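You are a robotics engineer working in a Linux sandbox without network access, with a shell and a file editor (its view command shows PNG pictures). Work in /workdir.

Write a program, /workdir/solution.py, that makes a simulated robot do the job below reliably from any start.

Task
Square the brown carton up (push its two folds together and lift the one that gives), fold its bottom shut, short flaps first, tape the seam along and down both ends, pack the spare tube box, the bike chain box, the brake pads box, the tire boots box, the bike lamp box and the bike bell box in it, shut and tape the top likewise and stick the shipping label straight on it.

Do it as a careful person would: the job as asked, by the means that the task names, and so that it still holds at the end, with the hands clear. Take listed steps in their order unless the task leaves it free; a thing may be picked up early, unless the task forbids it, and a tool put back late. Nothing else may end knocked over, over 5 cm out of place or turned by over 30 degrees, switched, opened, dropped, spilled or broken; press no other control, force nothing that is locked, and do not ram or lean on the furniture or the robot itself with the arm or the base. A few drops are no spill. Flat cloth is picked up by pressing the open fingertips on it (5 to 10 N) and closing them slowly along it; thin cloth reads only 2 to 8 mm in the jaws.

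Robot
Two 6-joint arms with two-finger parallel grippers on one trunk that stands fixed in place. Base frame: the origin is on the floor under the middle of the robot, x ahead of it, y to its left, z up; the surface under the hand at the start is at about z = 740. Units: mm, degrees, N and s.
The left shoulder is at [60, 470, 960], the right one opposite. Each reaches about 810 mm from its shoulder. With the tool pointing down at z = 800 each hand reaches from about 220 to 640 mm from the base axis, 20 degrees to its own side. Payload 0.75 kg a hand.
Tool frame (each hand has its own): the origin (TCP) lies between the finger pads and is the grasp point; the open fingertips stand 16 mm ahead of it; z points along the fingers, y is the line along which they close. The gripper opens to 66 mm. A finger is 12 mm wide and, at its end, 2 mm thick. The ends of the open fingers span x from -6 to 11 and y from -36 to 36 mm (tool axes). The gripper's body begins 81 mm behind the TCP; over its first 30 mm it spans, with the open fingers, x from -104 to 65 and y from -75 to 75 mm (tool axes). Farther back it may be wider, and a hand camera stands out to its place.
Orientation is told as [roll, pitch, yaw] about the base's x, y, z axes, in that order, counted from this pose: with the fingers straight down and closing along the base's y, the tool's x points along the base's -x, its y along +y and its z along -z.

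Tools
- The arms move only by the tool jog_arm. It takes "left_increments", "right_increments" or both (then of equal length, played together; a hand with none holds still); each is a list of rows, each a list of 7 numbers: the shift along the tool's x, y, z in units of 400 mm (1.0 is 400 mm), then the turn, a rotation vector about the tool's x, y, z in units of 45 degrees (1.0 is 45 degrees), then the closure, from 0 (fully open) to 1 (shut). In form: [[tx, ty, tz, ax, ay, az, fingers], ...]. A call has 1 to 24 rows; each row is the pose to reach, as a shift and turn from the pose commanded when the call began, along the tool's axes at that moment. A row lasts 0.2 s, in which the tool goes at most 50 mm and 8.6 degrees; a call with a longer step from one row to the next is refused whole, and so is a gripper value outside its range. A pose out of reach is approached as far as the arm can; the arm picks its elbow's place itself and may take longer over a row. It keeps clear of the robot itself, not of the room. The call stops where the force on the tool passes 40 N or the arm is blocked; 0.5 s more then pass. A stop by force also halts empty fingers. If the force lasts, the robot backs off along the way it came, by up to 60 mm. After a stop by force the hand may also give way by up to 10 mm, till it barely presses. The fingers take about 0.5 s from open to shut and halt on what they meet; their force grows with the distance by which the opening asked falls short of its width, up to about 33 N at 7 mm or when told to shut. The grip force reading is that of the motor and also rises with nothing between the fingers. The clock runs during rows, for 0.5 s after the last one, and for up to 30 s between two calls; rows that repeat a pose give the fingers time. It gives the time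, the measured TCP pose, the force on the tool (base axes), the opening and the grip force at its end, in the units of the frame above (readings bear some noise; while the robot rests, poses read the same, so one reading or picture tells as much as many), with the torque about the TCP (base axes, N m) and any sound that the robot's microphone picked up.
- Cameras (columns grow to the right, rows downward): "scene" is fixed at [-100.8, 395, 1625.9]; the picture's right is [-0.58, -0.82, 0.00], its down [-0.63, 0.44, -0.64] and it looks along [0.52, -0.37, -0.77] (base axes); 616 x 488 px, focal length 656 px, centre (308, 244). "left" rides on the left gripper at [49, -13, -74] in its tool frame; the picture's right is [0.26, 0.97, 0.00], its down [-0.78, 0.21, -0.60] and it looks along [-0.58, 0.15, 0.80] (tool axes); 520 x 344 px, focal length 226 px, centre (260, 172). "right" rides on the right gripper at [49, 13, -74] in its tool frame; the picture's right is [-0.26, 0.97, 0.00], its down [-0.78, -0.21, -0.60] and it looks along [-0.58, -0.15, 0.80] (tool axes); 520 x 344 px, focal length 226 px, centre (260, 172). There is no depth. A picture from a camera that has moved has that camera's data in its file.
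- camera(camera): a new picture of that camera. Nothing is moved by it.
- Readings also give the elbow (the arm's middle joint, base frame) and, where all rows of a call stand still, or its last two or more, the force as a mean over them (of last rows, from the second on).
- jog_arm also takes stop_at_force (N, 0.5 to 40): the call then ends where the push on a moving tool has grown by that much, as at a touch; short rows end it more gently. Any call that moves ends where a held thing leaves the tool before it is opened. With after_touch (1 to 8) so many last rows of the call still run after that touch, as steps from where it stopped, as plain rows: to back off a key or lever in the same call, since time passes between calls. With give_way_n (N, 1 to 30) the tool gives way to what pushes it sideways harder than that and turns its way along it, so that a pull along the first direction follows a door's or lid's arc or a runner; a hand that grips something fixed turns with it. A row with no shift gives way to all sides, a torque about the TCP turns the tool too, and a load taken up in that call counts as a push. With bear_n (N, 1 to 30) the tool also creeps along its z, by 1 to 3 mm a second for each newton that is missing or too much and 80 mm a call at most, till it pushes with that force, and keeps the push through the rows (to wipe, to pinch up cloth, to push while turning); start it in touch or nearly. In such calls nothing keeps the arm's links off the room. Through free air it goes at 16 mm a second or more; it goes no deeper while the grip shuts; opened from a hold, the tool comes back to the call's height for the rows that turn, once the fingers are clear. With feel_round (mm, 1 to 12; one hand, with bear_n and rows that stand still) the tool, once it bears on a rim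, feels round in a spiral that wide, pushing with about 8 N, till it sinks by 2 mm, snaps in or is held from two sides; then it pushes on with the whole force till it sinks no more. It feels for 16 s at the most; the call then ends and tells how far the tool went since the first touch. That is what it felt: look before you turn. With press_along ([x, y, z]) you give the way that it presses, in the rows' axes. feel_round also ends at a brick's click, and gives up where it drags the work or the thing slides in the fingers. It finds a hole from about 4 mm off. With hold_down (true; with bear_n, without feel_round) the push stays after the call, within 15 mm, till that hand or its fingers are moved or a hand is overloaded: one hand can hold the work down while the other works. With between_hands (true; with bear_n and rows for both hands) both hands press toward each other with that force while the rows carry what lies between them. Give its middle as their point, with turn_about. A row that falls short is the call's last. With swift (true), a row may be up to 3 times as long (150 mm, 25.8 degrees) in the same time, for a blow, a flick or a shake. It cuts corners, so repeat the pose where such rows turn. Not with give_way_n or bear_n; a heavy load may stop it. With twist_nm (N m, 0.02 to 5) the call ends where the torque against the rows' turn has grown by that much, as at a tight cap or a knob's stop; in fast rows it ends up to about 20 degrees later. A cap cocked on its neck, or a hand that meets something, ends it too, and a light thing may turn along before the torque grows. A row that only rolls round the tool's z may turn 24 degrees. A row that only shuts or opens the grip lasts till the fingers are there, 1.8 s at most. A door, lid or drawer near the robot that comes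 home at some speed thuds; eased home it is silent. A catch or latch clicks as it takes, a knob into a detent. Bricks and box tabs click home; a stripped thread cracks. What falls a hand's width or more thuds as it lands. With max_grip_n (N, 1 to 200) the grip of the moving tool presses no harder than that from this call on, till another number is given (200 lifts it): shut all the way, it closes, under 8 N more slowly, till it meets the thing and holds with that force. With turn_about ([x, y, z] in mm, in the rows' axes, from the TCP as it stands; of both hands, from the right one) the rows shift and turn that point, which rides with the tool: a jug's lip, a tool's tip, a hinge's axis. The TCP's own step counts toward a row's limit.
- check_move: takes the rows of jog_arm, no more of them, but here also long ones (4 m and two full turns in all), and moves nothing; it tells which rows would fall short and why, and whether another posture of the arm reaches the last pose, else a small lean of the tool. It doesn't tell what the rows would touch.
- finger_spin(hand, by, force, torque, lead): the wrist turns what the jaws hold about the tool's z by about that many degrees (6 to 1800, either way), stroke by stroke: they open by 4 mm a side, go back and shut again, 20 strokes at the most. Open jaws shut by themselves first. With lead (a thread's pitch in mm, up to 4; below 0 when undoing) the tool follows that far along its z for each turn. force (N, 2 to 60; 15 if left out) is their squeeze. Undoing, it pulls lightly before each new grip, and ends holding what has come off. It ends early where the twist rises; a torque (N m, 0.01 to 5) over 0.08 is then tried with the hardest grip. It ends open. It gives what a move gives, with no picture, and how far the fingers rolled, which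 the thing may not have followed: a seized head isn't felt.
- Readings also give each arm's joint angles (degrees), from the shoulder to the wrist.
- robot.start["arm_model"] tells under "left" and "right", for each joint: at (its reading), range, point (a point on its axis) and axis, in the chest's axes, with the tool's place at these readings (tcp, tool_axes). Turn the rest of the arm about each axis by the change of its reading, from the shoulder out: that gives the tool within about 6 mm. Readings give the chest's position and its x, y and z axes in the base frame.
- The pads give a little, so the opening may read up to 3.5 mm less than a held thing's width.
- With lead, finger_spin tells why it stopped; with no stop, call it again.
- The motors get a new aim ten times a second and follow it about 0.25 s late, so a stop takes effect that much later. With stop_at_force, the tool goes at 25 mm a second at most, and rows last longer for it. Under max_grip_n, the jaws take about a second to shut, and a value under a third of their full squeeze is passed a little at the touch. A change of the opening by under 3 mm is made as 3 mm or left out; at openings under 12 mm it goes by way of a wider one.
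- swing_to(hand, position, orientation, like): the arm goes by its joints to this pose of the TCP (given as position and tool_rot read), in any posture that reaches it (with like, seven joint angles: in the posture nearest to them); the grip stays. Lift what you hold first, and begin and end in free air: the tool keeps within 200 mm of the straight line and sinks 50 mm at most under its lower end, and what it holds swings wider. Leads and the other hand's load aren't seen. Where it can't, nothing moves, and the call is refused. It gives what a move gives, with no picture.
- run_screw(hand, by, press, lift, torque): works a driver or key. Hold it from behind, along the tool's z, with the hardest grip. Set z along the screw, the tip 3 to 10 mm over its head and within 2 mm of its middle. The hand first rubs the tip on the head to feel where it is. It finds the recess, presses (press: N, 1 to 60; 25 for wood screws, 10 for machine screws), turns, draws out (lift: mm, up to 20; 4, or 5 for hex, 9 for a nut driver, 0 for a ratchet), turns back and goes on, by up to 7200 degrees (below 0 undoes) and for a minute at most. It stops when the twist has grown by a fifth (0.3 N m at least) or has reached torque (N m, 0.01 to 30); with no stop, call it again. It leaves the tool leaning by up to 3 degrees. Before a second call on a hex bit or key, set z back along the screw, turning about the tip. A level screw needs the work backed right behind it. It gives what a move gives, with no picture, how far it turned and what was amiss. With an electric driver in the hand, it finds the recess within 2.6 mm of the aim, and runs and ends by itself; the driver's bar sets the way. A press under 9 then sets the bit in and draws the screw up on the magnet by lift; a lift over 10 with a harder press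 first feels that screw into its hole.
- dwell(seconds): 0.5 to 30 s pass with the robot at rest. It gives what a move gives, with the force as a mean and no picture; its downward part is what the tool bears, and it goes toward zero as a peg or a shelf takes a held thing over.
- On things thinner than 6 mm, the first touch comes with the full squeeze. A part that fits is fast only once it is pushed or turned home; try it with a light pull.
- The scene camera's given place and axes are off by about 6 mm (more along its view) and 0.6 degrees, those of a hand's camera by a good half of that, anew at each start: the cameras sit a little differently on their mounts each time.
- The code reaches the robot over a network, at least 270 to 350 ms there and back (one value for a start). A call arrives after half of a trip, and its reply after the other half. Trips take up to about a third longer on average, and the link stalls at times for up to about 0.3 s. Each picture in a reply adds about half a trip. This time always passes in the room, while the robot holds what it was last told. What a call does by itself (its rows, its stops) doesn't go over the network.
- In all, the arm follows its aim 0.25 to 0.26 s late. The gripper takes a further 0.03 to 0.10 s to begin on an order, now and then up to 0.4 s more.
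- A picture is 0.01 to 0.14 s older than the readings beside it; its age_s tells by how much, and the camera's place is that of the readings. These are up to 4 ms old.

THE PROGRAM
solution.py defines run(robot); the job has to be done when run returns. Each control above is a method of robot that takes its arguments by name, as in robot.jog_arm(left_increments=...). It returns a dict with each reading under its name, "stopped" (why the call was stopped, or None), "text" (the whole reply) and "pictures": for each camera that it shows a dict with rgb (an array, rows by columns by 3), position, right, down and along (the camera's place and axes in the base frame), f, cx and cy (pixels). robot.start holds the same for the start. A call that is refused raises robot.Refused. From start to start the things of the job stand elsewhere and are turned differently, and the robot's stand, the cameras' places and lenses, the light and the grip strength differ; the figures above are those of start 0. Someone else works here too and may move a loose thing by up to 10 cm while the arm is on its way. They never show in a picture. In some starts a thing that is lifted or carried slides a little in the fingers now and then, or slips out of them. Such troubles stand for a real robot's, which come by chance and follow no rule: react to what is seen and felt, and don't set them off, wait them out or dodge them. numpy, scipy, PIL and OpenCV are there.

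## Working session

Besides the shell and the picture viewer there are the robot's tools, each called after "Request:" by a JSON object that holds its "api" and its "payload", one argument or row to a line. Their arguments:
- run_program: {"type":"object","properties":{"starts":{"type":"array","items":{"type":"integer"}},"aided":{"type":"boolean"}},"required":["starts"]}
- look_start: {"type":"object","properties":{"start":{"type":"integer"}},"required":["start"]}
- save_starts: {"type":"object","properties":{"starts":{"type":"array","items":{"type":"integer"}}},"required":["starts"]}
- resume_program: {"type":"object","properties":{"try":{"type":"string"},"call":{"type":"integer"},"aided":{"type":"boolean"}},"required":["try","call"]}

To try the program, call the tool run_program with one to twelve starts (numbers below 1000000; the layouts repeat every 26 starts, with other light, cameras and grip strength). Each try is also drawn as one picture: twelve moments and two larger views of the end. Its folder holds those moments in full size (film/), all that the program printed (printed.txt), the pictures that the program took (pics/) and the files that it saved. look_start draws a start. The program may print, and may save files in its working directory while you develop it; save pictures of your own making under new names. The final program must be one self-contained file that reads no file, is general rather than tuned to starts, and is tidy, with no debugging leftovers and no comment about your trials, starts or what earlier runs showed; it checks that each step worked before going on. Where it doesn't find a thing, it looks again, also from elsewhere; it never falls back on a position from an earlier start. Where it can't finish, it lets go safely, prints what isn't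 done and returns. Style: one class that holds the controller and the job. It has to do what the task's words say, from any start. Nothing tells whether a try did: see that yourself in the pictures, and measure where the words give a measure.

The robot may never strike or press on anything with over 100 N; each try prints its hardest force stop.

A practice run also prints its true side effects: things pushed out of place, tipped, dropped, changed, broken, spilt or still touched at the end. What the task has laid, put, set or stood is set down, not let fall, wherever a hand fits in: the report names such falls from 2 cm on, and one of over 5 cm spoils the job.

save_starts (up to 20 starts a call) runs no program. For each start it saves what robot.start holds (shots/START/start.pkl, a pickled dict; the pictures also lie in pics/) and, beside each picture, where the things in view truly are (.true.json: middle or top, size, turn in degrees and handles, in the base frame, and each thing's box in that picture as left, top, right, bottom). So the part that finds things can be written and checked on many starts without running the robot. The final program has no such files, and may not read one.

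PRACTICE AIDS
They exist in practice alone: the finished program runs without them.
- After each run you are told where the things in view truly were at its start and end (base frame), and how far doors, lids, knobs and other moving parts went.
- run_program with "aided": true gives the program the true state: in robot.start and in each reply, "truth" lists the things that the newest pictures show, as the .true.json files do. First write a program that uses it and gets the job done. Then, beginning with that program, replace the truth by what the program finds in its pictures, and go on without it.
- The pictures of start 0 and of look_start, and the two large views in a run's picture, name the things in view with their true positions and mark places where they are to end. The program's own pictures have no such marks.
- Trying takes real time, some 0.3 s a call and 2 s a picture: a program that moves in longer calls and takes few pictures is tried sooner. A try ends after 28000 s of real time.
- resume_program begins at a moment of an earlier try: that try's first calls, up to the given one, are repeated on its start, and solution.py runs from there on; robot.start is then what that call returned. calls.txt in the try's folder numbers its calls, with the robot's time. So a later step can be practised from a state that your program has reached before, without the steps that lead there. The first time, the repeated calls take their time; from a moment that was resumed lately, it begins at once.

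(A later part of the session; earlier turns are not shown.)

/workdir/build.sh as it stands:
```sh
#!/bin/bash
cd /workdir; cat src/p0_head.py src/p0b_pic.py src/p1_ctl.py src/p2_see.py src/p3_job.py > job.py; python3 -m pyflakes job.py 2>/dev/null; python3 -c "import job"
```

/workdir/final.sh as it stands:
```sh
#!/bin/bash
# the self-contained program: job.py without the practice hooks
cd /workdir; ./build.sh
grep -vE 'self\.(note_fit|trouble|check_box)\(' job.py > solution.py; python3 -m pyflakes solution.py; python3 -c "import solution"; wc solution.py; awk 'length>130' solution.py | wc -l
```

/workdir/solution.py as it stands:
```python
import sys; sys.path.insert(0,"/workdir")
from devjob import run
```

```bash
cd /workdir && awk '/== chain/,/SAVED chain/' runs/086_start104/log.txt | grep -vE '^#.* (bend|set_grip)|match_carton|  true k' | cut -c1-140 | head -50; grep -h "held thing" runs/0[78]*/log.txt | wc -l; grep -h -B1 "held thing" runs/0[78]*/log.txt | grep '^#' | cut -c1-80
```

```text
== chain
   fit locate<see_box 0 0.77 [1.3 1.5 0.4]
  true bike chain box off [ 1.4 -5.1] -0.7 z 752.0 tilt 0
#501 hover l[588 255 784]e[-1 1 0]F[-8 4 3]
   fit locate<see_box 0 0.61 [1.5 0.8 0. ]
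  true bike chain box off [-0.1 -6.1] -0.8 z 752.0 tilt 0
#503 move_box l[590 256 749]e[0 2 0]F[-9 5 4]
#504 move_box l[590 255 749]e[1 1 0]F[-8 5 4]g51.3
#505 move_box l[592 255 841]e[0 0 0]F[1 0 0]g1.0
#507 set_down l[590 255 840]e[-1 0 0]F[1 0 1]g59.8
#508 set_down l[587 256 862]e[-4 1 -8]F[-1 0 -6]g59.8
TROUBLE 508 a move was cut short (stopped in row 8 (left hand): the held thing left the tool; the commanded pose is now the measured one) ['
  see 509 trouble ktf=-45 kw=92 fbf=90 ftf=-44 lbf=93 ltf=0 lw=87 off [-0.7 -2.3  1.5 -1.2] 0.8
#510 retreat l[587 256 862]e[-4 1 -8]F[0 1 -6]g59.8 r[304 -377 1091]e[0 -1 1]F[-1 0 -2]
  carton [384.2  -2.5 844. ] from expected [-0.  -0.3] 0.4
   fit locate<see_box 0 0.42 [ 0.1 -0.4  9.4]
   fit locate<see_box 1 0.73 [-10.8  -5.5   1.6]
  true bike chain box off [ 0.9 -6. ] -0.3 z 752.0 tilt 0
   fit locate<see_box 0 0.72 [-0.7  0.2 -0.1]
  true bike chain box off [ 1.6 -6. ] -0.1 z 752.0 tilt 0
#523 hover l[607 264 785]e[0 1 1]F[-10 5 2]
   fit locate<see_box 0 0.61 [1.5 0.9 0.1]
  true bike chain box off [ 0.4 -7.2] -0.2 z 752.0 tilt 0
#525 move_box l[610 264 752]e[3 2 3]F[-3 2 4]
#526 move_box l[610 263 751]e[3 1 2]F[-8 5 3]g51.3
#527 move_box l[605 264 830]e[-2 1 -9]F[1 -1 -10]g51.3
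#530 set_down l[580 169 923]e[-1 -1 -1]F[-7 6 -2]g59.8
#531 set_down l[580 169 945]e[-1 -1 -9]F[0 1 -5]g59.8
TROUBLE 531 a move was cut short (stopped in row 7 (left hand): the held thing left the tool; the commanded pose is now the measured one) ['
  see 532 trouble ktf=-45 kw=92 fbf=90 ftf=-44 lbf=93 ltf=0 lw=87 rtf=0 off [-1.2 -1.7  0.8 -1.2] 1.0
#533 retreat l[579 169 946]e[-1 -1 -8]F[0 0 -6]g59.8 r[303 -377 1091]e[0 -1 1]F[-1 1 -2]
  carton [383.7  -2.7 844. ] from expected [-0.5 -0.2] 0.2
   fit locate<see_box 0 0.00 [0. 0. 0.]
   fit locate<see_box 1 0.74 [-11.4  -5.2   2.6]
  true bike chain box off [ 1.6 -4.5] -0.8 z 752.0 tilt 0
   fit locate<see_box 0 0.74 [ 0.6  0.2 -0.3]
  true bike chain box off [ 0.9 -4.5] -0.5 z 752.0 tilt 0
#546 hover l[606 209 785]e[-1 -1 1]F[-10 6 3]
   fit locate<see_box 0 0.61 [1.3 0.7 0.4]
  true bike chain box off [-0.5 -4.8] -0.9 z 752.0 tilt 0
#548 move_box l[608 211 751]e[2 0 2]F[-8 5 5]
#549 move_box l[608 210 750]e[1 0 1]F[-9 5 3]g51.3
#550 move_box l[603 213 830]e[-3 2 -9]F[0 0 -10]g51.3
   fit carton_stays<confirm_carton stays 0.60 [-0.2  1.  78. ]
#554 set_down l[455 26 798]e[0 -1 5]F[2 -3 4]g51.3
#555 set_down l[455 29 769]e[1 2 0]F[-5 10 4]g51.3
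#556 set_down l[454 28 768]e[0 1 -1]F[-4 6 3]g60.5
#557 set_down l[452 29 792]e[-3 2 -6]F[1 -1 -5]g60.5
#558 move_box l[452 28 825]e[-2 1 -3]F[1 -1 -6]g60.5
   fit share_of<move_box shows 0.32 [11201]
7
#281 bend roller[-100 -320 -3]g0.0 T0.25
#830 bend roller[-69 -329 -40]g0.0 T0.27
#714 set_down l[559 469 842]e[-3 0 -7]F[0 1 -6]g58.0
#604 set_down l[433 321 842]e[-2 0 -3]F[-1 0 -7]g53.3
#650 set_down l[415 363 848]e[-2 1 -2]F[1 0 -6]g53.1
#508 set_down l[587 256 862]e[-4 1 -8]F[-1 0 -6]g59.8
#531 set_down l[580 169 945]e[-1 -1 -9]F[0 1 -5]g59.8
```

```bash
cd /workdir && (time python3 mock2.py 8 2>&1 | tail -6 | cut -c1-200) 2>&1 | head -12; ./final.sh; rm -rf src_088; cp -r src src_088; grep -n "note_fit\|self.trouble\|check_box" solution.py | head
```

```text
8 119s 749 calls |squa ma 19/19 pu 19/19 |stan ca 11/9 |shut @400,-36,0=4 fo 4/10 ca 19/19 @400,-115,47=19 fo 19/19 |tape @400,-115,47=8 |turn ca 19/19 @400,-13,0=11 ca 11/11 ca 7/8 |spre ca 19/10 @40

real	2m0.394s
user	2m0.404s
sys	0m0.074s
  2147  13886 109363 solution.py
0
python3.13: No module named pyflakes
```

Request:
{"api": "run_program", "payload": {
  "starts": [133,134,136,138,142,144,145,146,147,149,150,151]
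}}

```text
start 133: the program ran to its end; ended at 2668 s after 986 calls; force stops 0; side effects: none; picture: runs/088_start133/film.png
truly, at the start (base frame, mm): brown carton middle [452.0, 58.0, 742.0], turned -75.0 degrees; spare tube box middle [645.0, 327.0, 760.0], turned -7.0 degrees; brown carton inside top [409.0, 47.0, 823.0], turned -75.0 degrees; bike chain box middle [656.0, 207.0, 752.0], turned 18.0 degrees; brake pads box middle [525.0, 395.0, 751.0], turned -23.0 degrees; tire boots box middle [481.0, 231.0, 751.0], turned 8.0 degrees; bike lamp box middle [384.0, 389.0, 757.0], turned -96.0 degrees; bike bell box middle [376.0, 255.0, 759.0], turned -101.0 degrees; shipping label middle [599.0, -524.0, 815.0], turned -119.0 degrees; brown carton back bottom flap middle [405.0, -120.0, 751.0], turned to 0.0 degrees (shut 90.0, open 0.0); brown carton front bottom flap middle [364.0, 35.0, 742.0], turned to 0.0 degrees (shut 90.0, open 0.0); brown carton left bottom flap middle [358.0, 70.0, 748.0], turned to 0.0 degrees (shut 90.0, open 0.0); brown carton back wall middle [493.0, -96.0, 751.0], turned to 178.0 degrees (shut 90.0, open 0.0); brown carton left wall middle [443.0, 92.0, 748.0], turned to 2.0 degrees (shut 90.0, open 0.0); brown carton back top flap middle [581.0, -72.0, 751.0], turned to 0.0 degrees (shut 90.0, open 0.0); brown carton left top flap middle [527.0, 115.0, 748.0], turned to 0.0 degrees (shut 90.0, open 0.0)
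truly, at the end (base frame, mm): brown carton middle [336.0, -49.0, 792.0], turned 92.0 degrees; shipping label middle [378.0, -45.0, 845.0], turned 2.0 degrees; brown carton left top flap middle [419.0, -119.0, 839.0], turned to 90.0 degrees (shut 90.0, open 0.0); brown carton left wall middle [422.0, -159.0, 792.0], turned to 87.6 degrees (shut 90.0, open 0.0); red tape gun middle [532.0, -356.0, 769.0], turned 6.0 degrees; brown carton front top flap middle [377.0, -47.0, 843.0], turned to 90.3 degrees (shut 90.0, open 0.0)
truly, parts that move: brown carton back bottom flap turns from 90 (shut) to 0 (open) degrees: 0 at the start, -1.5 to 90.6 on the way, 90.2 at the end; brown carton front bottom flap turns from 90 (shut) to 0 (open) degrees: 0 at the start, -0.1 to 90.7 on the way, 90 at the end; brown carton left bottom flap turns from 90 (shut) to 0 (open) degrees: 0 at the start, 0 to 164.3 on the way, 89.7 at the end; brown carton back wall turns from 90 (shut) to 0 (open) degrees: 178 at the start, 45 to 178 on the way, 92.4 at the end; brown carton left wall turns from 90 (shut) to 0 (open) degrees: 2 at the start, 2 to 135 on the way, 87.6 at the end; brown carton back top flap turns from 90 (shut) to 0 (open) degrees: 0 at the start, -78.9 to 90.3 on the way, 90.1 at the end; brown carton left top flap turns from 90 (shut) to 0 (open) degrees: 0 at the start, 0 to 146.1 on the way, 90 at the end; brown carton right bottom flap turns from 90 (shut) to 0 (open) degrees: -0 at the start, -0 to 161.7 on the way, 89.7 at the end
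The carton is packed, taped and labelled.

start 134: the program ran to its end; ended at 3322 s after 1198 calls; force stops 0; side effects: none; picture: runs/088_start134/film.png
truly, at the start (base frame, mm): brown carton middle [486.0, 43.0, 742.0], turned -85.0 degrees; spare tube box middle [721.0, 306.0, 760.0], turned -12.0 degrees; brown carton inside top [442.0, 39.0, 823.0], turned -85.0 degrees; bike chain box middle [664.0, 187.0, 752.0], turned -4.0 degrees; brake pads box middle [533.0, 357.0, 751.0], turned -25.0 degrees; tire boots box middle [552.0, 239.0, 751.0], turned -11.0 degrees; bike lamp box middle [391.0, 391.0, 757.0], turned -92.0 degrees; bike bell box middle [413.0, 225.0, 759.0], turned -100.0 degrees; shipping label middle [520.0, -547.0, 815.0], turned -79.0 degrees; brown carton back bottom flap middle [411.0, -125.0, 751.0], turned to 0.0 degrees (shut 90.0, open 0.0); brown carton front bottom flap middle [396.0, 34.0, 742.0], turned to 0.0 degrees (shut 90.0, open 0.0); brown carton left bottom flap middle [396.0, 70.0, 748.0], turned to 0.0 degrees (shut 90.0, open 0.0); brown carton back wall middle [502.0, -116.0, 751.0], turned to 178.0 degrees (shut 90.0, open 0.0); brown carton left wall middle [483.0, 78.0, 748.0], turned to 2.0 degrees (shut 90.0, open 0.0); brown carton left top flap middle [570.0, 86.0, 748.0], turned to 0.0 degrees (shut 90.0, open 0.0)
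truly, at the end (base frame, mm): brown carton middle [333.0, -49.0, 792.0], turned 92.0 degrees; shipping label middle [373.0, -45.0, 845.0], turned 3.0 degrees; brown carton left top flap middle [416.0, -119.0, 839.0], turned to 90.0 degrees (shut 90.0, open 0.0); brown carton left wall middle [420.0, -160.0, 792.0], turned to 87.6 degrees (shut 90.0, open 0.0); brown carton front top flap middle [374.0, -48.0, 843.0], turned to 90.3 degrees (shut 90.0, open 0.0); red tape gun middle [553.0, -341.0, 769.0], turned 5.0 degrees; label feeder middle [545.0, -542.0, 777.0], turned -79.0 degrees
truly, parts that move: brown carton back bottom flap turns from 90 (shut) to 0 (open) degrees: 0 at the start, -2.4 to 90.5 on the way, 90.2 at the end; brown carton front bottom flap turns from 90 (shut) to 0 (open) degrees: 0 at the start, -1.9 to 90.7 on the way, 90 at the end; brown carton left bottom flap turns from 90 (shut) to 0 (open) degrees: 0 at the start, 0 to 164.5 on the way, 89.9 at the end; brown carton back wall turns from 90 (shut) to 0 (open) degrees: 178 at the start, 45 to 178 on the way, 92.4 at the end; brown carton left wall turns from 90 (shut) to 0 (open) degrees: 2 at the start, 2 to 135 on the way, 87.6 at the end; brown carton left top flap turns from 90 (shut) to 0 (open) degrees: 0 at the start, 0 to 146 on the way, 90 at the end; brown carton front top flap turns from 90 (shut) to 0 (open) degrees: 0 at the start, -77.8 to 90.3 on the way, 90.3 at the end; brown carton back top flap turns from 90 (shut) to 0 (open) degrees: 0 at the start, -78.4 to 90.3 on the way, 90.1 at the end
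The carton is packed, taped and labelled.

start 136: the program ran to its end; ended at 2677 s after 987 calls; force stops 0; side effects: none; picture: runs/088_start136/film.png
truly, at the start (base frame, mm): brown carton middle [372.0, 33.0, 742.0], turned -90.0 degrees; spare tube box middle [570.0, 347.0, 760.0], turned 0.0 degrees; brown carton inside top [327.0, 33.0, 823.0], turned -90.0 degrees; bike chain box middle [529.0, 238.0, 752.0], turned -19.0 degrees; brake pads box middle [403.0, 336.0, 751.0], turned -15.0 degrees; tire boots box middle [382.0, 225.0, 751.0], turned 2.0 degrees; bike lamp box middle [295.0, 374.0, 757.0], turned -87.0 degrees; bike bell box middle [281.0, 246.0, 759.0], turned -94.0 degrees; shipping label middle [447.0, -522.0, 815.0], turned -81.0 degrees; brown carton front bottom flap middle [280.0, 33.0, 742.0], turned to 0.0 degrees (shut 90.0, open 0.0); brown carton left bottom flap middle [284.0, 68.0, 748.0], turned to 0.0 degrees (shut 90.0, open 0.0); brown carton back bottom flap middle [281.0, -127.0, 751.0], turned to 0.0 degrees (shut 90.0, open 0.0); brown carton left wall middle [372.0, 68.0, 748.0], turned to 2.0 degrees (shut 90.0, open 0.0); brown carton back wall middle [372.0, -127.0, 751.0], turned to 178.0 degrees (shut 90.0, open 0.0); brown carton left top flap middle [459.0, 68.0, 748.0], turned to 0.0 degrees (shut 90.0, open 0.0); brown carton front top flap middle [463.0, 33.0, 742.0], turned to 0.0 degrees (shut 90.0, open 0.0)
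truly, at the end (base frame, mm): brown carton middle [326.0, -188.0, 792.0], turned 141.0 degrees; shipping label middle [354.0, -152.0, 845.0], turned 54.0 degrees; brown carton front top flap middle [351.0, -156.0, 843.0], turned to 90.3 degrees (shut 90.0, open 0.0); brown carton left top flap middle [434.0, -172.0, 839.0], turned to 90.0 degrees (shut 90.0, open 0.0); red tape gun middle [449.0, -335.0, 769.0], turned 11.0 degrees; label feeder middle [472.0, -518.0, 777.0], turned -81.0 degrees; brown carton left wall middle [466.0, -197.0, 792.0], turned to 88.3 degrees (shut 90.0, open 0.0); brown carton back top flap middle [400.0, -90.0, 843.0], turned to 90.1 degrees (shut 90.0, open 0.0); brown carton right top flap middle [317.0, -74.0, 839.0], turned to 90.0 degrees (shut 90.0, open 0.0)
truly, parts that move: brown carton front bottom flap turns from 90 (shut) to 0 (open) degrees: 0 at the start, 0 to 90.6 on the way, 90.1 at the end; brown carton left bottom flap turns from 90 (shut) to 0 (open) degrees: 0 at the start, 0 to 160.2 on the way, 89.7 at the end; brown carton back bottom flap turns from 90 (shut) to 0 (open) degrees: 0 at the start, -1.5 to 90.6 on the way, 90 at the end; brown carton left wall turns from 90 (shut) to 0 (open) degrees: 2 at the start, 2 to 135 on the way, 88.3 at the end; brown carton back wall turns from 90 (shut) to 0 (open) degrees: 178 at the start, 45 to 178 on the way, 91.7 at the end; brown carton left top flap turns from 90 (shut) to 0 (open) degrees: 0 at the start, 0 to 146.1 on the way, 90 at the end; brown carton front top flap turns from 90 (shut) to 0 (open) degrees: 0 at the start, -76.7 to 90.3 on the way, 90.3 at the end; brown carton back top flap turns from 90 (shut) to 0 (open) degrees: 0 at the start,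 -78.9 to 90.3 on the way, 90.1 at the end
The carton is packed, taped and labelled.

start 138: the program ran to its end; ended at 2568 s after 944 calls; force stops 0; side effects: none; picture: runs/088_start138/film.png
truly, at the start (base frame, mm): brown carton middle [392.0, 97.0, 742.0], turned -65.0 degrees; spare tube box middle [538.0, 418.0, 760.0], turned 4.0 degrees; brown carton inside top [352.0, 78.0, 823.0], turned -65.0 degrees; bike chain box middle [565.0, 260.0, 752.0], turned 13.0 degrees; brake pads box middle [389.0, 413.0, 751.0], turned 4.0 degrees; tire boots box middle [453.0, 308.0, 751.0], turned -2.0 degrees; bike lamp box middle [294.0, 437.0, 757.0], turned -124.0 degrees; bike bell box middle [319.0, 303.0, 759.0], turned -91.0 degrees; shipping label middle [377.0, -475.0, 815.0], turned -85.0 degrees; brown carton back bottom flap middle [377.0, -86.0, 751.0], turned to 0.0 degrees (shut 90.0, open 0.0); brown carton front bottom flap middle [309.0, 58.0, 742.0], turned to 0.0 degrees (shut 90.0, open 0.0); brown carton left bottom flap middle [298.0, 92.0, 748.0], turned to 0.0 degrees (shut 90.0, open 0.0); brown carton back wall middle [460.0, -48.0, 751.0], turned to 178.0 degrees (shut 90.0, open 0.0); brown carton left wall middle [377.0, 129.0, 748.0], turned to 2.0 degrees (shut 90.0, open 0.0); brown carton left top flap middle [456.0, 166.0, 748.0], turned to 0.0 degrees (shut 90.0, open 0.0); brown carton front top flap middle [475.0, 136.0, 742.0], turned to 0.0 degrees (shut 90.0, open 0.0)
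truly, at the end (base frame, mm): brown carton middle [328.0, -175.0, 792.0], turned 141.0 degrees; shipping label middle [353.0, -139.0, 845.0], turned 52.0 degrees; label feeder middle [403.0, -472.0, 777.0], turned -85.0 degrees; brown carton front top flap middle [353.0, -143.0, 843.0], turned to 90.3 degrees (shut 90.0, open 0.0); brown carton left top flap middle [435.0, -159.0, 839.0], turned to 90.0 degrees (shut 90.0, open 0.0); red tape gun middle [486.0, -326.0, 769.0], turned -7.0 degrees; brown carton left wall middle [468.0, -183.0, 792.0], turned to 87.9 degrees (shut 90.0, open 0.0); brown carton back top flap middle [401.0, -76.0, 843.0], turned to 90.2 degrees (shut 90.0, open 0.0); brown carton right top flap middle [319.0, -60.0, 839.0], turned to 90.3 degrees (shut 90.0, open 0.0)
truly, parts that move: brown carton back bottom flap turns from 90 (shut) to 0 (open) degrees: 0 at the start, -1.5 to 90.6 on the way, 90 at the end; brown carton front bottom flap turns from 90 (shut) to 0 (open) degrees: 0 at the start, 0 to 90.5 on the way, 90 at the end; brown carton left bottom flap turns from 90 (shut) to 0 (open) degrees: 0 at the start, 0 to 157.6 on the way, 89.7 at the end; brown carton back wall turns from 90 (shut) to 0 (open) degrees: 178 at the start, 45 to 178 on the way, 92.1 at the end; brown carton left wall turns from 90 (shut) to 0 (open) degrees: 2 at the start, 2 to 135 on the way, 87.9 at the end; brown carton left top flap turns from 90 (shut) to 0 (open) degrees: 0 at the start, 0 to 146.1 on the way, 90 at the end; brown carton front top flap turns from 90 (shut) to 0 (open) degrees: 0 at the start, -77.7 to 90.3 on the way, 90.3 at the end; brown carton back top flap turns from 90 (shut) to 0 (open) degrees: 0 at the start, -78.5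 to 90.3 on the way, 90.2 at the end
The carton is packed, taped and labelled.

start 142: the program ran to its end; ended at 2673 s after 981 calls; force stops 0; side effects: none; picture: runs/088_start142/film.png
truly, at the start (base frame, mm): spare tube box middle [709.0, 326.0, 760.0], turned 4.0 degrees; brown carton inside top [457.0, 60.0, 823.0], turned -95.0 degrees; bike chain box middle [640.0, 209.0, 752.0], turned -29.0 degrees; brake pads box middle [541.0, 352.0, 751.0], turned -1.0 degrees; tire boots box middle [488.0, 274.0, 751.0], turned -6.0 degrees; bike lamp box middle [426.0, 358.0, 757.0], turned -82.0 degrees; bike bell box middle [397.0, 230.0, 759.0], turned -109.0 degrees; shipping label middle [519.0, -506.0, 815.0], turned -93.0 degrees; brown carton back bottom flap middle [397.0, -95.0, 751.0], turned to 0.0 degrees (shut 90.0, open 0.0); brown carton right bottom flap middle [398.0, -131.0, 745.0], turned to -0.0 degrees (shut 90.0, open 0.0); brown carton back wall middle [488.0, -103.0, 751.0], turned to 178.0 degrees (shut 90.0, open 0.0); brown carton front bottom flap middle [411.0, 64.0, 742.0], turned to 0.0 degrees (shut 90.0, open 0.0); brown carton right wall middle [485.0, -138.0, 745.0], turned to 2.0 degrees (shut 90.0, open 0.0); brown carton left bottom flap middle [418.0, 99.0, 748.0], turned to 0.0 degrees (shut 90.0, open 0.0); brown carton left wall middle [505.0, 91.0, 748.0], turned to 2.0 degrees (shut 90.0, open 0.0); brown carton back top flap middle [579.0, -111.0, 751.0], turned to 0.0 degrees (shut 90.0, open 0.0)
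truly, at the end (base frame, mm): brown carton middle [334.0, -50.0, 792.0], turned 92.0 degrees; shipping label middle [376.0, -51.0, 845.0], turned 0.0 degrees; brown carton left top flap middle [418.0, -121.0, 839.0], turned to 90.0 degrees (shut 90.0, open 0.0); brown carton left wall middle [421.0, -162.0, 792.0], turned to 88.9 degrees (shut 90.0, open 0.0); brown carton front top flap middle [375.0, -48.0, 843.0], turned to 90.3 degrees (shut 90.0, open 0.0); label feeder middle [545.0, -507.0, 777.0], turned -93.0 degrees
truly, parts that move: brown carton back bottom flap turns from 90 (shut) to 0 (open) degrees: 0 at the start, -5.5 to 90.7 on the way, 90.3 at the end; brown carton right bottom flap turns from 90 (shut) to 0 (open) degrees: -0 at the start, -0 to 159.8 on the way, 90 at the end; brown carton back wall turns from 90 (shut) to 0 (open) degrees: 178 at the start, 45 to 178 on the way, 91.1 at the end; brown carton front bottom flap turns from 90 (shut) to 0 (open) degrees: 0 at the start, 0 to 90.6 on the way, 90.1 at the end; brown carton right wall turns from 90 (shut) to 0 (open) degrees: 2 at the start, 2 to 135 on the way, 88.9 at the end; brown carton left bottom flap turns from 90 (shut) to 0 (open) degrees: 0 at the start, 0 to 157.7 on the way, 89.7 at the end; brown carton left wall turns from 90 (shut) to 0 (open) degrees: 2 at the start, 2 to 135 on the way, 88.9 at the end; brown carton back top flap turns from 90 (shut) to 0 (open) degrees: 0 at the start, -78.5 to 90.3 on the way, 90.1 at the end
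Trouble in the step "lay the label on": the carton has been moved
The carton is packed, taped and labelled.

start 144: the program ran to its end; ended at 2856 s after 1065 calls; force stops 0; side effects: none; picture: runs/088_start144/film.png
truly, at the start (base frame, mm): brown carton middle [412.0, 41.0, 742.0], turned -68.0 degrees; spare tube box middle [554.0, 367.0, 760.0], turned -8.0 degrees; brown carton inside top [370.0, 24.0, 823.0], turned -68.0 degrees; bike chain box middle [561.0, 244.0, 752.0], turned -22.0 degrees; brake pads box middle [409.0, 353.0, 751.0], turned 21.0 degrees; tire boots box middle [446.0, 264.0, 751.0], turned 17.0 degrees; bike lamp box middle [287.0, 373.0, 757.0], turned -82.0 degrees; bike bell box middle [282.0, 246.0, 759.0], turned -84.0 degrees; shipping label middle [430.0, -526.0, 815.0], turned -104.0 degrees; brown carton back bottom flap middle [388.0, -142.0, 751.0], turned to 0.0 degrees (shut 90.0, open 0.0); brown carton front bottom flap middle [327.0, 6.0, 742.0], turned to 0.0 degrees (shut 90.0, open 0.0); brown carton left bottom flap middle [317.0, 40.0, 748.0], turned to 0.0 degrees (shut 90.0, open 0.0); brown carton back wall middle [472.0, -107.0, 751.0], turned to 178.0 degrees (shut 90.0, open 0.0); brown carton left wall middle [398.0, 73.0, 748.0], turned to 2.0 degrees (shut 90.0, open 0.0); brown carton left top flap middle [479.0, 107.0, 748.0], turned to 0.0 degrees (shut 90.0, open 0.0); brown carton back top flap middle [557.0, -72.0, 751.0], turned to 0.0 degrees (shut 90.0, open 0.0)
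truly, at the end (base frame, mm): brown carton middle [327.0, -50.0, 792.0], turned 91.0 degrees; shipping label middle [368.0, -48.0, 845.0], turned 0.0 degrees; red tape gun middle [447.0, -327.0, 769.0], turned 7.0 degrees; brown carton left top flap middle [408.0, -123.0, 839.0], turned to 89.9 degrees (shut 90.0, open 0.0); label feeder middle [455.0, -532.0, 777.0], turned -104.0 degrees; brown carton left wall middle [410.0, -163.0, 792.0], turned to 88.0 degrees (shut 90.0, open 0.0); brown carton front top flap middle [368.0, -50.0, 843.0], turned to 90.2 degrees (shut 90.0, open 0.0); brown carton right top flap middle [409.0, 30.0, 839.0], turned to 90.3 degrees (shut 90.0, open 0.0); brown carton right wall middle [408.0, 70.0, 792.0], turned to 88.0 degrees (shut 90.0, open 0.0)
truly, parts that move: brown carton back bottom flap turns from 90 (shut) to 0 (open) degrees: 0 at the start, -2.1 to 90.5 on the way, 90.3 at the end; brown carton front bottom flap turns from 90 (shut) to 0 (open) degrees: 0 at the start, -1.1 to 90.6 on the way, 90.2 at the end; brown carton left bottom flap turns from 90 (shut) to 0 (open) degrees: 0 at the start, 0 to 161.9 on the way, 89.7 at the end; brown carton back wall turns from 90 (shut) to 0 (open) degrees: 178 at the start, 45 to 178 on the way, 92 at the end; brown carton left wall turns from 90 (shut) to 0 (open) degrees: 2 at the start, 2 to 135 on the way, 88 at the end; brown carton left top flap turns from 90 (shut) to 0 (open) degrees: 0 at the start, 0 to 145.5 on the way, 89.9 at the end; brown carton back top flap turns from 90 (shut) to 0 (open) degrees: 0 at the start, -78.2 to 90.3 on the way, 90.1 at the end; brown carton front top flap turns from 90 (shut) to 0 (open) degrees: 0 at the start, -76.2 to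 90.3 on the way, 90.2 at the end
The carton is packed, taped and labelled.

start 145: the program ran to its end; ended at 2207 s after 788 calls; force stops 0; side effects: none; picture: runs/088_start145/film.png
truly, at the start (base frame, mm): brown carton middle [371.0, 68.0, 742.0], turned -76.0 degrees; spare tube box middle [549.0, 388.0, 760.0], turned -27.0 degrees; brown carton inside top [328.0, 57.0, 823.0], turned -76.0 degrees; bike chain box middle [563.0, 269.0, 752.0], turned -4.0 degrees; brake pads box middle [399.0, 332.0, 751.0], turned 28.0 degrees; tire boots box middle [424.0, 248.0, 751.0], turned -8.0 degrees; bike lamp box middle [307.0, 321.0, 757.0], turned -94.0 degrees; bike bell box middle [310.0, 237.0, 759.0], turned -97.0 degrees; shipping label middle [388.0, -531.0, 815.0], turned -103.0 degrees; brown carton back wall middle [410.0, -87.0, 751.0], turned to 178.0 degrees (shut 90.0, open 0.0); brown carton back bottom flap middle [322.0, -110.0, 751.0], turned to 0.0 degrees (shut 90.0, open 0.0); brown carton front bottom flap middle [282.0, 45.0, 742.0], turned to 0.0 degrees (shut 90.0, open 0.0); brown carton left bottom flap middle [277.0, 80.0, 748.0], turned to 0.0 degrees (shut 90.0, open 0.0); brown carton left wall middle [362.0, 102.0, 748.0], turned to 2.0 degrees (shut 90.0, open 0.0); brown carton back top flap middle [499.0, -64.0, 751.0], turned to 0.0 degrees (shut 90.0, open 0.0); brown carton front top flap middle [459.0, 90.0, 742.0], turned to 0.0 degrees (shut 90.0, open 0.0)
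truly, at the end (base frame, mm): brown carton middle [455.0, -62.0, 792.0], turned -141.0 degrees; bike chain box middle [463.0, 32.0, 759.0], turned -50.0 degrees; brake pads box middle [363.0, -58.0, 758.0], turned 128.0 degrees; tire boots box middle [386.0, 19.0, 830.0], turned 129.0 degrees; bike bell box middle [431.0, -34.0, 803.0], turned -51.0 degrees; shipping label middle [388.0, -531.0, 815.0], turned -103.0 degrees; brown carton back top flap middle [331.0, 85.0, 872.0], turned to -45.4 degrees (shut 90.0, open 0.0); brown carton back wall middle [350.0, 63.0, 792.0], turned to 91.8 degrees (shut 90.0, open 0.0); brown carton left top flap middle [463.0, 47.0, 840.0], turned to 88.8 degrees (shut 90.0, open 0.0); brown carton right top flap middle [342.0, -47.0, 839.0], turned to 90.3 degrees (shut 90.0, open 0.0); brown carton left bottom flap middle [463.0, 47.0, 745.0], turned to 89.7 degrees (shut 90.0, open 0.0); brown carton left wall middle [494.0, 73.0, 792.0], turned to 88.2 degrees (shut 90.0, open 0.0); brown carton front top flap middle [473.0, -85.0, 872.0], turned to -44.9 degrees (shut 90.0, open 0.0)
truly, parts that move: brown carton back wall turns from 90 (shut) to 0 (open) degrees: 178 at the start, 45 to 178 on the way, 91.8 at the end; brown carton back bottom flap turns from 90 (shut) to 0 (open) degrees: 0 at the start, -2 to 90.6 on the way, 90.3 at the end; brown carton front bottom flap turns from 90 (shut) to 0 (open) degrees: 0 at the start, -1.4 to 90.7 on the way, 90.3 at the end; brown carton left bottom flap turns from 90 (shut) to 0 (open) degrees: 0 at the start, 0 to 164.8 on the way, 89.7 at the end; brown carton left wall turns from 90 (shut) to 0 (open) degrees: 2 at the start, 2 to 135 on the way, 88.2 at the end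; brown carton back top flap turns from 90 (shut) to 0 (open) degrees: 0 at the start, -78.2 to 3.4 on the way, -45.4 at the end; brown carton front top flap turns from 90 (shut) to 0 (open) degrees: 0 at the start, -77.2 to 1.7 on the way, -44.9 at the end; brown carton right bottom flap turns from 90 (shut) to 0 (open) degrees: -0 at the start, -0 to 160.6 on the way, 89.8 at the end
Trouble in the step "shut the top": a move was cut short (out of reach)
Trouble in the step "shut the top": the right arm cannot follow its path
Trouble in the step "shut the top": the right arm cannot follow its path
Trouble in the step "shut the top": the right arm cannot follow its path
Trouble in the step "shut the top": the right arm cannot follow its path
Not done: shut the top, tape the top, lay the label on, press the label down.

start 146: the program ran to its end; ended at 2859 s after 1071 calls; force stops 0; side effects: none; picture: runs/088_start146/film.png
truly, at the start (base frame, mm): brown carton middle [357.0, 57.0, 742.0], turned -76.0 degrees; spare tube box middle [447.0, 435.0, 760.0], turned 13.0 degrees; brown carton inside top [314.0, 46.0, 823.0], turned -76.0 degrees; bike chain box middle [517.0, 240.0, 752.0], turned 18.0 degrees; brake pads box middle [432.0, 327.0, 751.0], turned -9.0 degrees; tire boots box middle [406.0, 254.0, 751.0], turned -13.0 degrees; bike lamp box middle [322.0, 363.0, 757.0], turned -119.0 degrees; bike bell box middle [300.0, 248.0, 759.0], turned -88.0 degrees; shipping label middle [404.0, -506.0, 815.0], turned -99.0 degrees; brown carton front bottom flap middle [268.0, 35.0, 742.0], turned to 0.0 degrees (shut 90.0, open 0.0); brown carton left bottom flap middle [264.0, 70.0, 748.0], turned to 0.0 degrees (shut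 90.0, open 0.0); brown carton back bottom flap middle [306.0, -120.0, 751.0], turned to 0.0 degrees (shut 90.0, open 0.0); brown carton left wall middle [349.0, 91.0, 748.0], turned to 2.0 degrees (shut 90.0, open 0.0); brown carton left top flap middle [434.0, 112.0, 748.0], turned to 0.0 degrees (shut 90.0, open 0.0); brown carton back wall middle [395.0, -98.0, 751.0], turned to 178.0 degrees (shut 90.0, open 0.0); brown carton front top flap middle [446.0, 79.0, 742.0], turned to 0.0 degrees (shut 90.0, open 0.0)
truly, at the end (base frame, mm): brown carton middle [329.0, -71.0, 792.0], turned 111.0 degrees; shipping label middle [369.0, -55.0, 845.0], turned 22.0 degrees; label feeder middle [430.0, -510.0, 777.0], turned -99.0 degrees; red tape gun middle [452.0, -332.0, 769.0], turned 18.0 degrees; brown carton left top flap middle [431.0, -111.0, 839.0], turned to 90.0 degrees (shut 90.0, open 0.0); brown carton left wall middle [446.0, -148.0, 792.0], turned to 88.3 degrees (shut 90.0, open 0.0); brown carton front top flap middle [367.0, -56.0, 843.0], turned to 90.3 degrees (shut 90.0, open 0.0); brown carton right wall middle [362.0, 70.0, 792.0], turned to 88.3 degrees (shut 90.0, open 0.0); brown carton right top flap middle [377.0, 32.0, 839.0], turned to 90.2 degrees (shut 90.0, open 0.0)
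truly, parts that move: brown carton front bottom flap turns from 90 (shut) to 0 (open) degrees: 0 at the start, -1.1 to 90.6 on the way, 90.2 at the end; brown carton left bottom flap turns from 90 (shut) to 0 (open) degrees: 0 at the start, 0 to 159.4 on the way, 89.7 at the end; brown carton back bottom flap turns from 90 (shut) to 0 (open) degrees: 0 at the start, -4.4 to 90.6 on the way, 90.3 at the end; brown carton left wall turns from 90 (shut) to 0 (open) degrees: 2 at the start, 2 to 135 on the way, 88.3 at the end; brown carton left top flap turns from 90 (shut) to 0 (open) degrees: 0 at the start, 0 to 146.1 on the way, 90 at the end; brown carton back wall turns from 90 (shut) to 0 (open) degrees: 178 at the start, 45 to 178 on the way, 91.7 at the end; brown carton front top flap turns from 90 (shut) to 0 (open) degrees: 0 at the start, -77.1 to 90.3 on the way, 90.3 at the end; brown carton back top flap turns from 90 (shut) to 0 (open) degrees: 0 at the start, -79.3 to 90.3 on the way, 90.1 at the end
The carton is packed, taped and labelled.

start 147: the program ran to its end; ended at 2840 s after 1044 calls; force stops 0; side effects: none; picture: runs/088_start147/film.png
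truly, at the start (base frame, mm): spare tube box middle [695.0, 350.0, 760.0], turned -32.0 degrees; brown carton inside top [440.0, 24.0, 823.0], turned -87.0 degrees; bike chain box middle [614.0, 211.0, 752.0], turned -20.0 degrees; brake pads box middle [510.0, 363.0, 751.0], turned -2.0 degrees; tire boots box middle [505.0, 245.0, 751.0], turned -6.0 degrees; bike lamp box middle [417.0, 353.0, 757.0], turned -118.0 degrees; bike bell box middle [417.0, 229.0, 759.0], turned -98.0 degrees; shipping label middle [653.0, -534.0, 815.0], turned -81.0 degrees; brown carton back bottom flap middle [403.0, -139.0, 751.0], turned to 0.0 degrees (shut 90.0, open 0.0); brown carton front bottom flap middle [394.0, 21.0, 742.0], turned to 0.0 degrees (shut 90.0, open 0.0); brown carton back wall middle [494.0, -133.0, 751.0], turned to 178.0 degrees (shut 90.0, open 0.0); brown carton left bottom flap middle [395.0, 56.0, 748.0], turned to 0.0 degrees (shut 90.0, open 0.0); brown carton left wall middle [483.0, 61.0, 748.0], turned to 2.0 degrees (shut 90.0, open 0.0); brown carton back top flap middle [586.0, -128.0, 751.0], turned to 0.0 degrees (shut 90.0, open 0.0); brown carton front top flap middle [576.0, 32.0, 742.0], turned to 0.0 degrees (shut 90.0, open 0.0); brown carton left top flap middle [570.0, 67.0, 748.0], turned to 0.0 degrees (shut 90.0, open 0.0)
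truly, at the end (base frame, mm): brown carton middle [332.0, -50.0, 792.0], turned 91.0 degrees; shipping label middle [373.0, -52.0, 845.0], turned 1.0 degrees; brown carton left top flap middle [416.0, -124.0, 839.0], turned to 90.0 degrees (shut 90.0, open 0.0); brown carton left wall middle [417.0, -165.0, 792.0], turned to 90.1 degrees (shut 90.0, open 0.0); red tape gun middle [527.0, -349.0, 769.0], turned 5.0 degrees; brown carton front top flap middle [373.0, -49.0, 843.0], turned to 90.3 degrees (shut 90.0, open 0.0)
truly, parts that move: brown carton back bottom flap turns from 90 (shut) to 0 (open) degrees: 0 at the start, -2.9 to 90.7 on the way, 90.4 at the end; brown carton front bottom flap turns from 90 (shut) to 0 (open) degrees: 0 at the start, -0.7 to 90.7 on the way, 90 at the end; brown carton back wall turns from 90 (shut) to 0 (open) degrees: 178 at the start, 45 to 178 on the way, 89.9 at the end; brown carton left bottom flap turns from 90 (shut) to 0 (open) degrees: 0 at the start, 0 to 153.8 on the way, 89.8 at the end; brown carton left wall turns from 90 (shut) to 0 (open) degrees: 2 at the start, 2 to 135 on the way, 90.1 at the end; brown carton back top flap turns from 90 (shut) to 0 (open) degrees: 0 at the start, -78.5 to 90.3 on the way, 90.1 at the end; brown carton front top flap turns from 90 (shut) to 0 (open) degrees: 0 at the start, -77.6 to 90.3 on the way, 90.3 at the end; brown carton left top flap turns from 90 (shut) to 0 (open) degrees: 0 at the start, 0 to 145.9 on the way, 90 at the end
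Trouble in the step "pack the spare tube box": a move was cut short (stopped in row 8 (left hand): the held thing left the tool; the commanded pose is now the measured one)
Trouble in the step "tape the top": a move was cut short (stopped in row 7 (right hand): the held thing left the tool; the commanded pose is now the measured one)
The carton is packed, taped and labelled.

start 149: the program ran to its end; ended at 3231 s after 1177 calls; force stops 0; side effects: none; picture: runs/088_start149/film.png
truly, at the start (base frame, mm): brown carton middle [398.0, 34.0, 742.0], turned -62.0 degrees; spare tube box middle [632.0, 365.0, 760.0], turned -17.0 degrees; brown carton inside top [358.0, 14.0, 823.0], turned -62.0 degrees; bike chain box middle [591.0, 226.0, 752.0], turned -22.0 degrees; brake pads box middle [488.0, 392.0, 751.0], turned -11.0 degrees; tire boots box middle [444.0, 268.0, 751.0], turned 13.0 degrees; bike lamp box middle [349.0, 360.0, 757.0], turned -111.0 degrees; bike bell box middle [358.0, 245.0, 759.0], turned -98.0 degrees; shipping label middle [505.0, -514.0, 815.0], turned -111.0 degrees; brown carton back bottom flap middle [391.0, -150.0, 751.0], turned to 0.0 degrees (shut 90.0, open 0.0); brown carton front bottom flap middle [317.0, -8.0, 742.0], turned to 0.0 degrees (shut 90.0, open 0.0); brown carton left bottom flap middle [304.0, 25.0, 748.0], turned to 0.0 degrees (shut 90.0, open 0.0); brown carton back wall middle [472.0, -107.0, 751.0], turned to 178.0 degrees (shut 90.0, open 0.0); brown carton left wall middle [381.0, 66.0, 748.0], turned to 2.0 degrees (shut 90.0, open 0.0); brown carton back top flap middle [553.0, -65.0, 751.0], turned to 0.0 degrees (shut 90.0, open 0.0); brown carton front top flap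 middle [479.0, 77.0, 742.0], turned to 0.0 degrees (shut 90.0, open 0.0)
truly, at the end (base frame, mm): brown carton middle [329.0, -188.0, 792.0], turned 140.0 degrees; shipping label middle [357.0, -155.0, 845.0], turned 49.0 degrees; brown carton front top flap middle [355.0, -156.0, 843.0], turned to 90.3 degrees (shut 90.0, open 0.0); brown carton left top flap middle [437.0, -173.0, 839.0], turned to 90.0 degrees (shut 90.0, open 0.0); brown carton left wall middle [469.0, -198.0, 792.0], turned to 88.2 degrees (shut 90.0, open 0.0); brown carton right top flap middle [321.0, -73.0, 839.0], turned to 90.0 degrees (shut 90.0, open 0.0); brown carton back top flap middle [404.0, -90.0, 843.0], turned to 90.2 degrees (shut 90.0, open 0.0); label feeder middle [530.0, -523.0, 777.0], turned -111.0 degrees
truly, parts that move: brown carton back bottom flap turns from 90 (shut) to 0 (open) degrees: 0 at the start, -5.1 to 90.6 on the way, 90.3 at the end; brown carton front bottom flap turns from 90 (shut) to 0 (open) degrees: 0 at the start, 0 to 90.5 on the way, 90.2 at the end; brown carton left bottom flap turns from 90 (shut) to 0 (open) degrees: 0 at the start, 0 to 158.8 on the way, 89.7 at the end; brown carton back wall turns from 90 (shut) to 0 (open) degrees: 178 at the start, 45 to 178 on the way, 91.8 at the end; brown carton left wall turns from 90 (shut) to 0 (open) degrees: 2 at the start, 2 to 135 on the way, 88.2 at the end; brown carton back top flap turns from 90 (shut) to 0 (open) degrees: 0 at the start, -79.1 to 90.3 on the way, 90.2 at the end; brown carton front top flap turns from 90 (shut) to 0 (open) degrees: 0 at the start, -77 to 90.3 on the way, 90.3 at the end; brown carton right bottom flap turns from 90 (shut) to 0 (open) degrees: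 -0 at the start, -0 to 163.1 on the way, 90 at the end
The carton is packed, taped and labelled.

start 150: the program ran to its end; ended at 2649 s after 986 calls; force stops 0; side effects: none; picture: runs/088_start150/film.png
truly, at the start (base frame, mm): spare tube box middle [554.0, 352.0, 760.0], turned 15.0 degrees; brown carton inside top [329.0, 30.0, 823.0], turned -57.0 degrees; bike chain box middle [570.0, 258.0, 752.0], turned -13.0 degrees; brake pads box middle [433.0, 344.0, 751.0], turned -22.0 degrees; tire boots box middle [436.0, 269.0, 751.0], turned 3.0 degrees; bike lamp box middle [328.0, 332.0, 757.0], turned -96.0 degrees; bike bell box middle [293.0, 225.0, 759.0], turned -97.0 degrees; shipping label middle [474.0, -511.0, 815.0], turned -90.0 degrees; brown carton back bottom flap middle [377.0, -129.0, 751.0], turned to 0.0 degrees (shut 90.0, open 0.0); brown carton front bottom flap middle [290.0, 5.0, 742.0], turned to 0.0 degrees (shut 90.0, open 0.0); brown carton left bottom flap middle [274.0, 36.0, 748.0], turned to 0.0 degrees (shut 90.0, open 0.0); brown carton back wall middle [454.0, -79.0, 751.0], turned to 178.0 degrees (shut 90.0, open 0.0); brown carton left wall middle [347.0, 84.0, 748.0], turned to 2.0 degrees (shut 90.0, open 0.0); brown carton back top flap middle [530.0, -29.0, 751.0], turned to 0.0 degrees (shut 90.0, open 0.0); brown carton front top flap middle [443.0, 105.0, 742.0], turned to 0.0 degrees (shut 90.0, open 0.0); brown carton left top flap middle [421.0, 132.0, 748.0], turned to 0.0 degrees (shut 90.0, open 0.0)
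truly, at the end (base frame, mm): brown carton middle [315.0, -44.0, 792.0], turned 92.0 degrees; shipping label middle [357.0, -41.0, 845.0], turned 3.0 degrees; brown carton left top flap middle [399.0, -116.0, 839.0], turned to 90.0 degrees (shut 90.0, open 0.0); brown carton left wall middle [401.0, -156.0, 792.0], turned to 89.0 degrees (shut 90.0, open 0.0); red tape gun middle [504.0, -360.0, 769.0], turned 4.0 degrees; label feeder middle [500.0, -511.0, 777.0], turned -90.0 degrees; brown carton front top flap middle [355.0, -43.0, 843.0], turned to 90.3 degrees (shut 90.0, open 0.0); brown carton right top flap middle [394.0, 37.0, 839.0], turned to 90.0 degrees (shut 90.0, open 0.0); brown carton right wall middle [391.0, 77.0, 792.0], turned to 89.0 degrees (shut 90.0, open 0.0); brown carton back top flap middle [437.0, -36.0, 843.0], turned to 90.1 degrees (shut 90.0, open 0.0)
truly, parts that move: brown carton back bottom flap turns from 90 (shut) to 0 (open) degrees: 0 at the start, -1.5 to 90.8 on the way, 90.3 at the end; brown carton front bottom flap turns from 90 (shut) to 0 (open) degrees: 0 at the start, 0 to 90.6 on the way, 90 at the end; brown carton left bottom flap turns from 90 (shut) to 0 (open) degrees: 0 at the start, 0 to 157.4 on the way, 89.7 at the end; brown carton back wall turns from 90 (shut) to 0 (open) degrees: 178 at the start, 45 to 178 on the way, 91 at the end; brown carton left wall turns from 90 (shut) to 0 (open) degrees: 2 at the start, 2 to 135 on the way, 89 at the end; brown carton back top flap turns from 90 (shut) to 0 (open) degrees: 0 at the start, -79.2 to 90.3 on the way, 90.1 at the end; brown carton front top flap turns from 90 (shut) to 0 (open) degrees: 0 at the start, -77.8 to 90.3 on the way, 90.3 at the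 end; brown carton left top flap turns from 90 (shut) to 0 (open) degrees: 0 at the start, 0 to 146 on the way, 90 at the end
The carton is packed, taped and labelled.

start 151: the program ran to its end; ended at 2808 s after 1025 calls; force stops 0; side effects: none; picture: runs/088_start151/film.png
truly, at the start (base frame, mm): brown carton middle [405.0, 35.0, 742.0], turned -90.0 degrees; spare tube box middle [535.0, 345.0, 760.0], turned -4.0 degrees; brown carton inside top [360.0, 35.0, 823.0], turned -90.0 degrees; bike chain box middle [525.0, 240.0, 752.0], turned 3.0 degrees; brake pads box middle [410.0, 350.0, 751.0], turned 5.0 degrees; tire boots box middle [405.0, 245.0, 751.0], turned -6.0 degrees; bike lamp box middle [305.0, 345.0, 757.0], turned -86.0 degrees; bike bell box middle [305.0, 240.0, 759.0], turned -95.0 degrees; shipping label middle [490.0, -500.0, 815.0], turned -90.0 degrees; brown carton back bottom flap middle [314.0, -125.0, 751.0], turned to 0.0 degrees (shut 90.0, open 0.0); brown carton front bottom flap middle [314.0, 35.0, 742.0], turned to 0.0 degrees (shut 90.0, open 0.0); brown carton left bottom flap middle [318.0, 70.0, 748.0], turned to 0.0 degrees (shut 90.0, open 0.0); brown carton back wall middle [405.0, -125.0, 751.0], turned to 178.0 degrees (shut 90.0, open 0.0); brown carton left wall middle [405.0, 70.0, 748.0], turned to 2.0 degrees (shut 90.0, open 0.0); brown carton back top flap middle [496.0, -125.0, 751.0], turned to 0.0 degrees (shut 90.0, open 0.0); brown carton front top flap middle [496.0, 35.0, 742.0], turned to 0.0 degrees (shut 90.0, open 0.0)
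truly, at the end (base frame, mm): brown carton middle [317.0, -51.0, 792.0], turned 92.0 degrees; shipping label middle [360.0, -49.0, 845.0], turned 2.0 degrees; red tape gun middle [448.0, -354.0, 769.0], turned 8.0 degrees; brown carton left top flap middle [401.0, -122.0, 839.0], turned to 90.0 degrees (shut 90.0, open 0.0); brown carton left wall middle [403.0, -163.0, 792.0], turned to 88.2 degrees (shut 90.0, open 0.0); label feeder middle [516.0, -500.0, 777.0], turned -90.0 degrees; brown carton front top flap middle [358.0, -50.0, 843.0], turned to 90.3 degrees (shut 90.0, open 0.0); brown carton right wall middle [395.0, 71.0, 792.0], turned to 88.2 degrees (shut 90.0, open 0.0); brown carton right top flap middle [397.0, 30.0, 839.0], turned to 90.3 degrees (shut 90.0, open 0.0)
truly, parts that move: brown carton back bottom flap turns from 90 (shut) to 0 (open) degrees: 0 at the start, -2.5 to 90.6 on the way, 90 at the end; brown carton front bottom flap turns from 90 (shut) to 0 (open) degrees: 0 at the start, -1.6 to 90.5 on the way, 90 at the end; brown carton left bottom flap turns from 90 (shut) to 0 (open) degrees: 0 at the start, 0 to 159.2 on the way, 89.7 at the end; brown carton back wall turns from 90 (shut) to 0 (open) degrees: 178 at the start, 45 to 178 on the way, 91.8 at the end; brown carton left wall turns from 90 (shut) to 0 (open) degrees: 2 at the start, 2 to 135 on the way, 88.2 at the end; brown carton back top flap turns from 90 (shut) to 0 (open) degrees: 0 at the start, -78.7 to 90.3 on the way, 90.2 at the end; brown carton front top flap turns from 90 (shut) to 0 (open) degrees: 0 at the start, -77.1 to 90.3 on the way, 90.3 at the end; brown carton right bottom flap turns from 90 (shut) to 0 (open) degrees: -0 at the start,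 -0 to 162.2 on the way, 89.7 at the end
The carton is packed, taped and labelled.
```

```bash
cd /workdir; tail -45 runs/088_start145/calls.txt | tr '\n' ';' | cut -c1-1500; ls runs/088_start145/ runs/088_start145/film; ls runs/088_start145/pics | tail -12
```

```text
744 2065.4 s camera;745 2068.3 s jog_arm;746 2073.9 s jog_arm;747 2076.6 s jog_arm;748 2083.0 s jog_arm;749 2084.3 s swing_to;750 2085.5 s swing_to;751 2091.0 s jog_arm;752 2093.0 s jog_arm;753 2094.8 s jog_arm;754 2096.3 s jog_arm;755 2098.8 s jog_arm;756 2100.5 s jog_arm;757 2101.9 s jog_arm;758 2103.3 s jog_arm;759 2109.1 s jog_arm;760 2113.7 s jog_arm;761 2115.7 s jog_arm;762 2120.7 s jog_arm;763 2125.5 s jog_arm;764 2126.7 s swing_to;765 2127.9 s swing_to;766 2131.8 s jog_arm;767 2133.8 s jog_arm;768 2134.2 s camera;769 2134.7 s camera;770 2135.2 s camera;771 2141.7 s jog_arm;772 2144.9 s jog_arm;773 2156.5 s jog_arm;774 2160.3 s jog_arm;775 2162.4 s jog_arm;776 2162.7 s camera;777 2168.7 s jog_arm;778 2171.9 s jog_arm;779 2176.9 s jog_arm;780 2182.6 s jog_arm;781 2186.4 s jog_arm;782 2186.8 s camera;783 2187.3 s camera;784 2187.8 s camera;785 2194.1 s jog_arm;786 2197.3 s jog_arm;787 2202.9 s jog_arm;788 2206.5 s jog_arm;
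runs/088_start145/:
calls.txt
film
film.png
pics
printed.txt
solution.py

runs/088_start145/film:
00_0s.png
01_102s.png
02_276s.png
03_641s.png
04_872s.png
05_1108s.png
06_1321s.png
07_1506s.png
08_1640s.png
09_1901s.png
10_2065s.png
11_2207s.png
816_right.json
816_right.png
817_scene.json
817_scene.png
823_scene.json
823_scene.png
829_left.json
829_left.png
830_right.json
830_right.png
831_scene.json
831_scene.png
```

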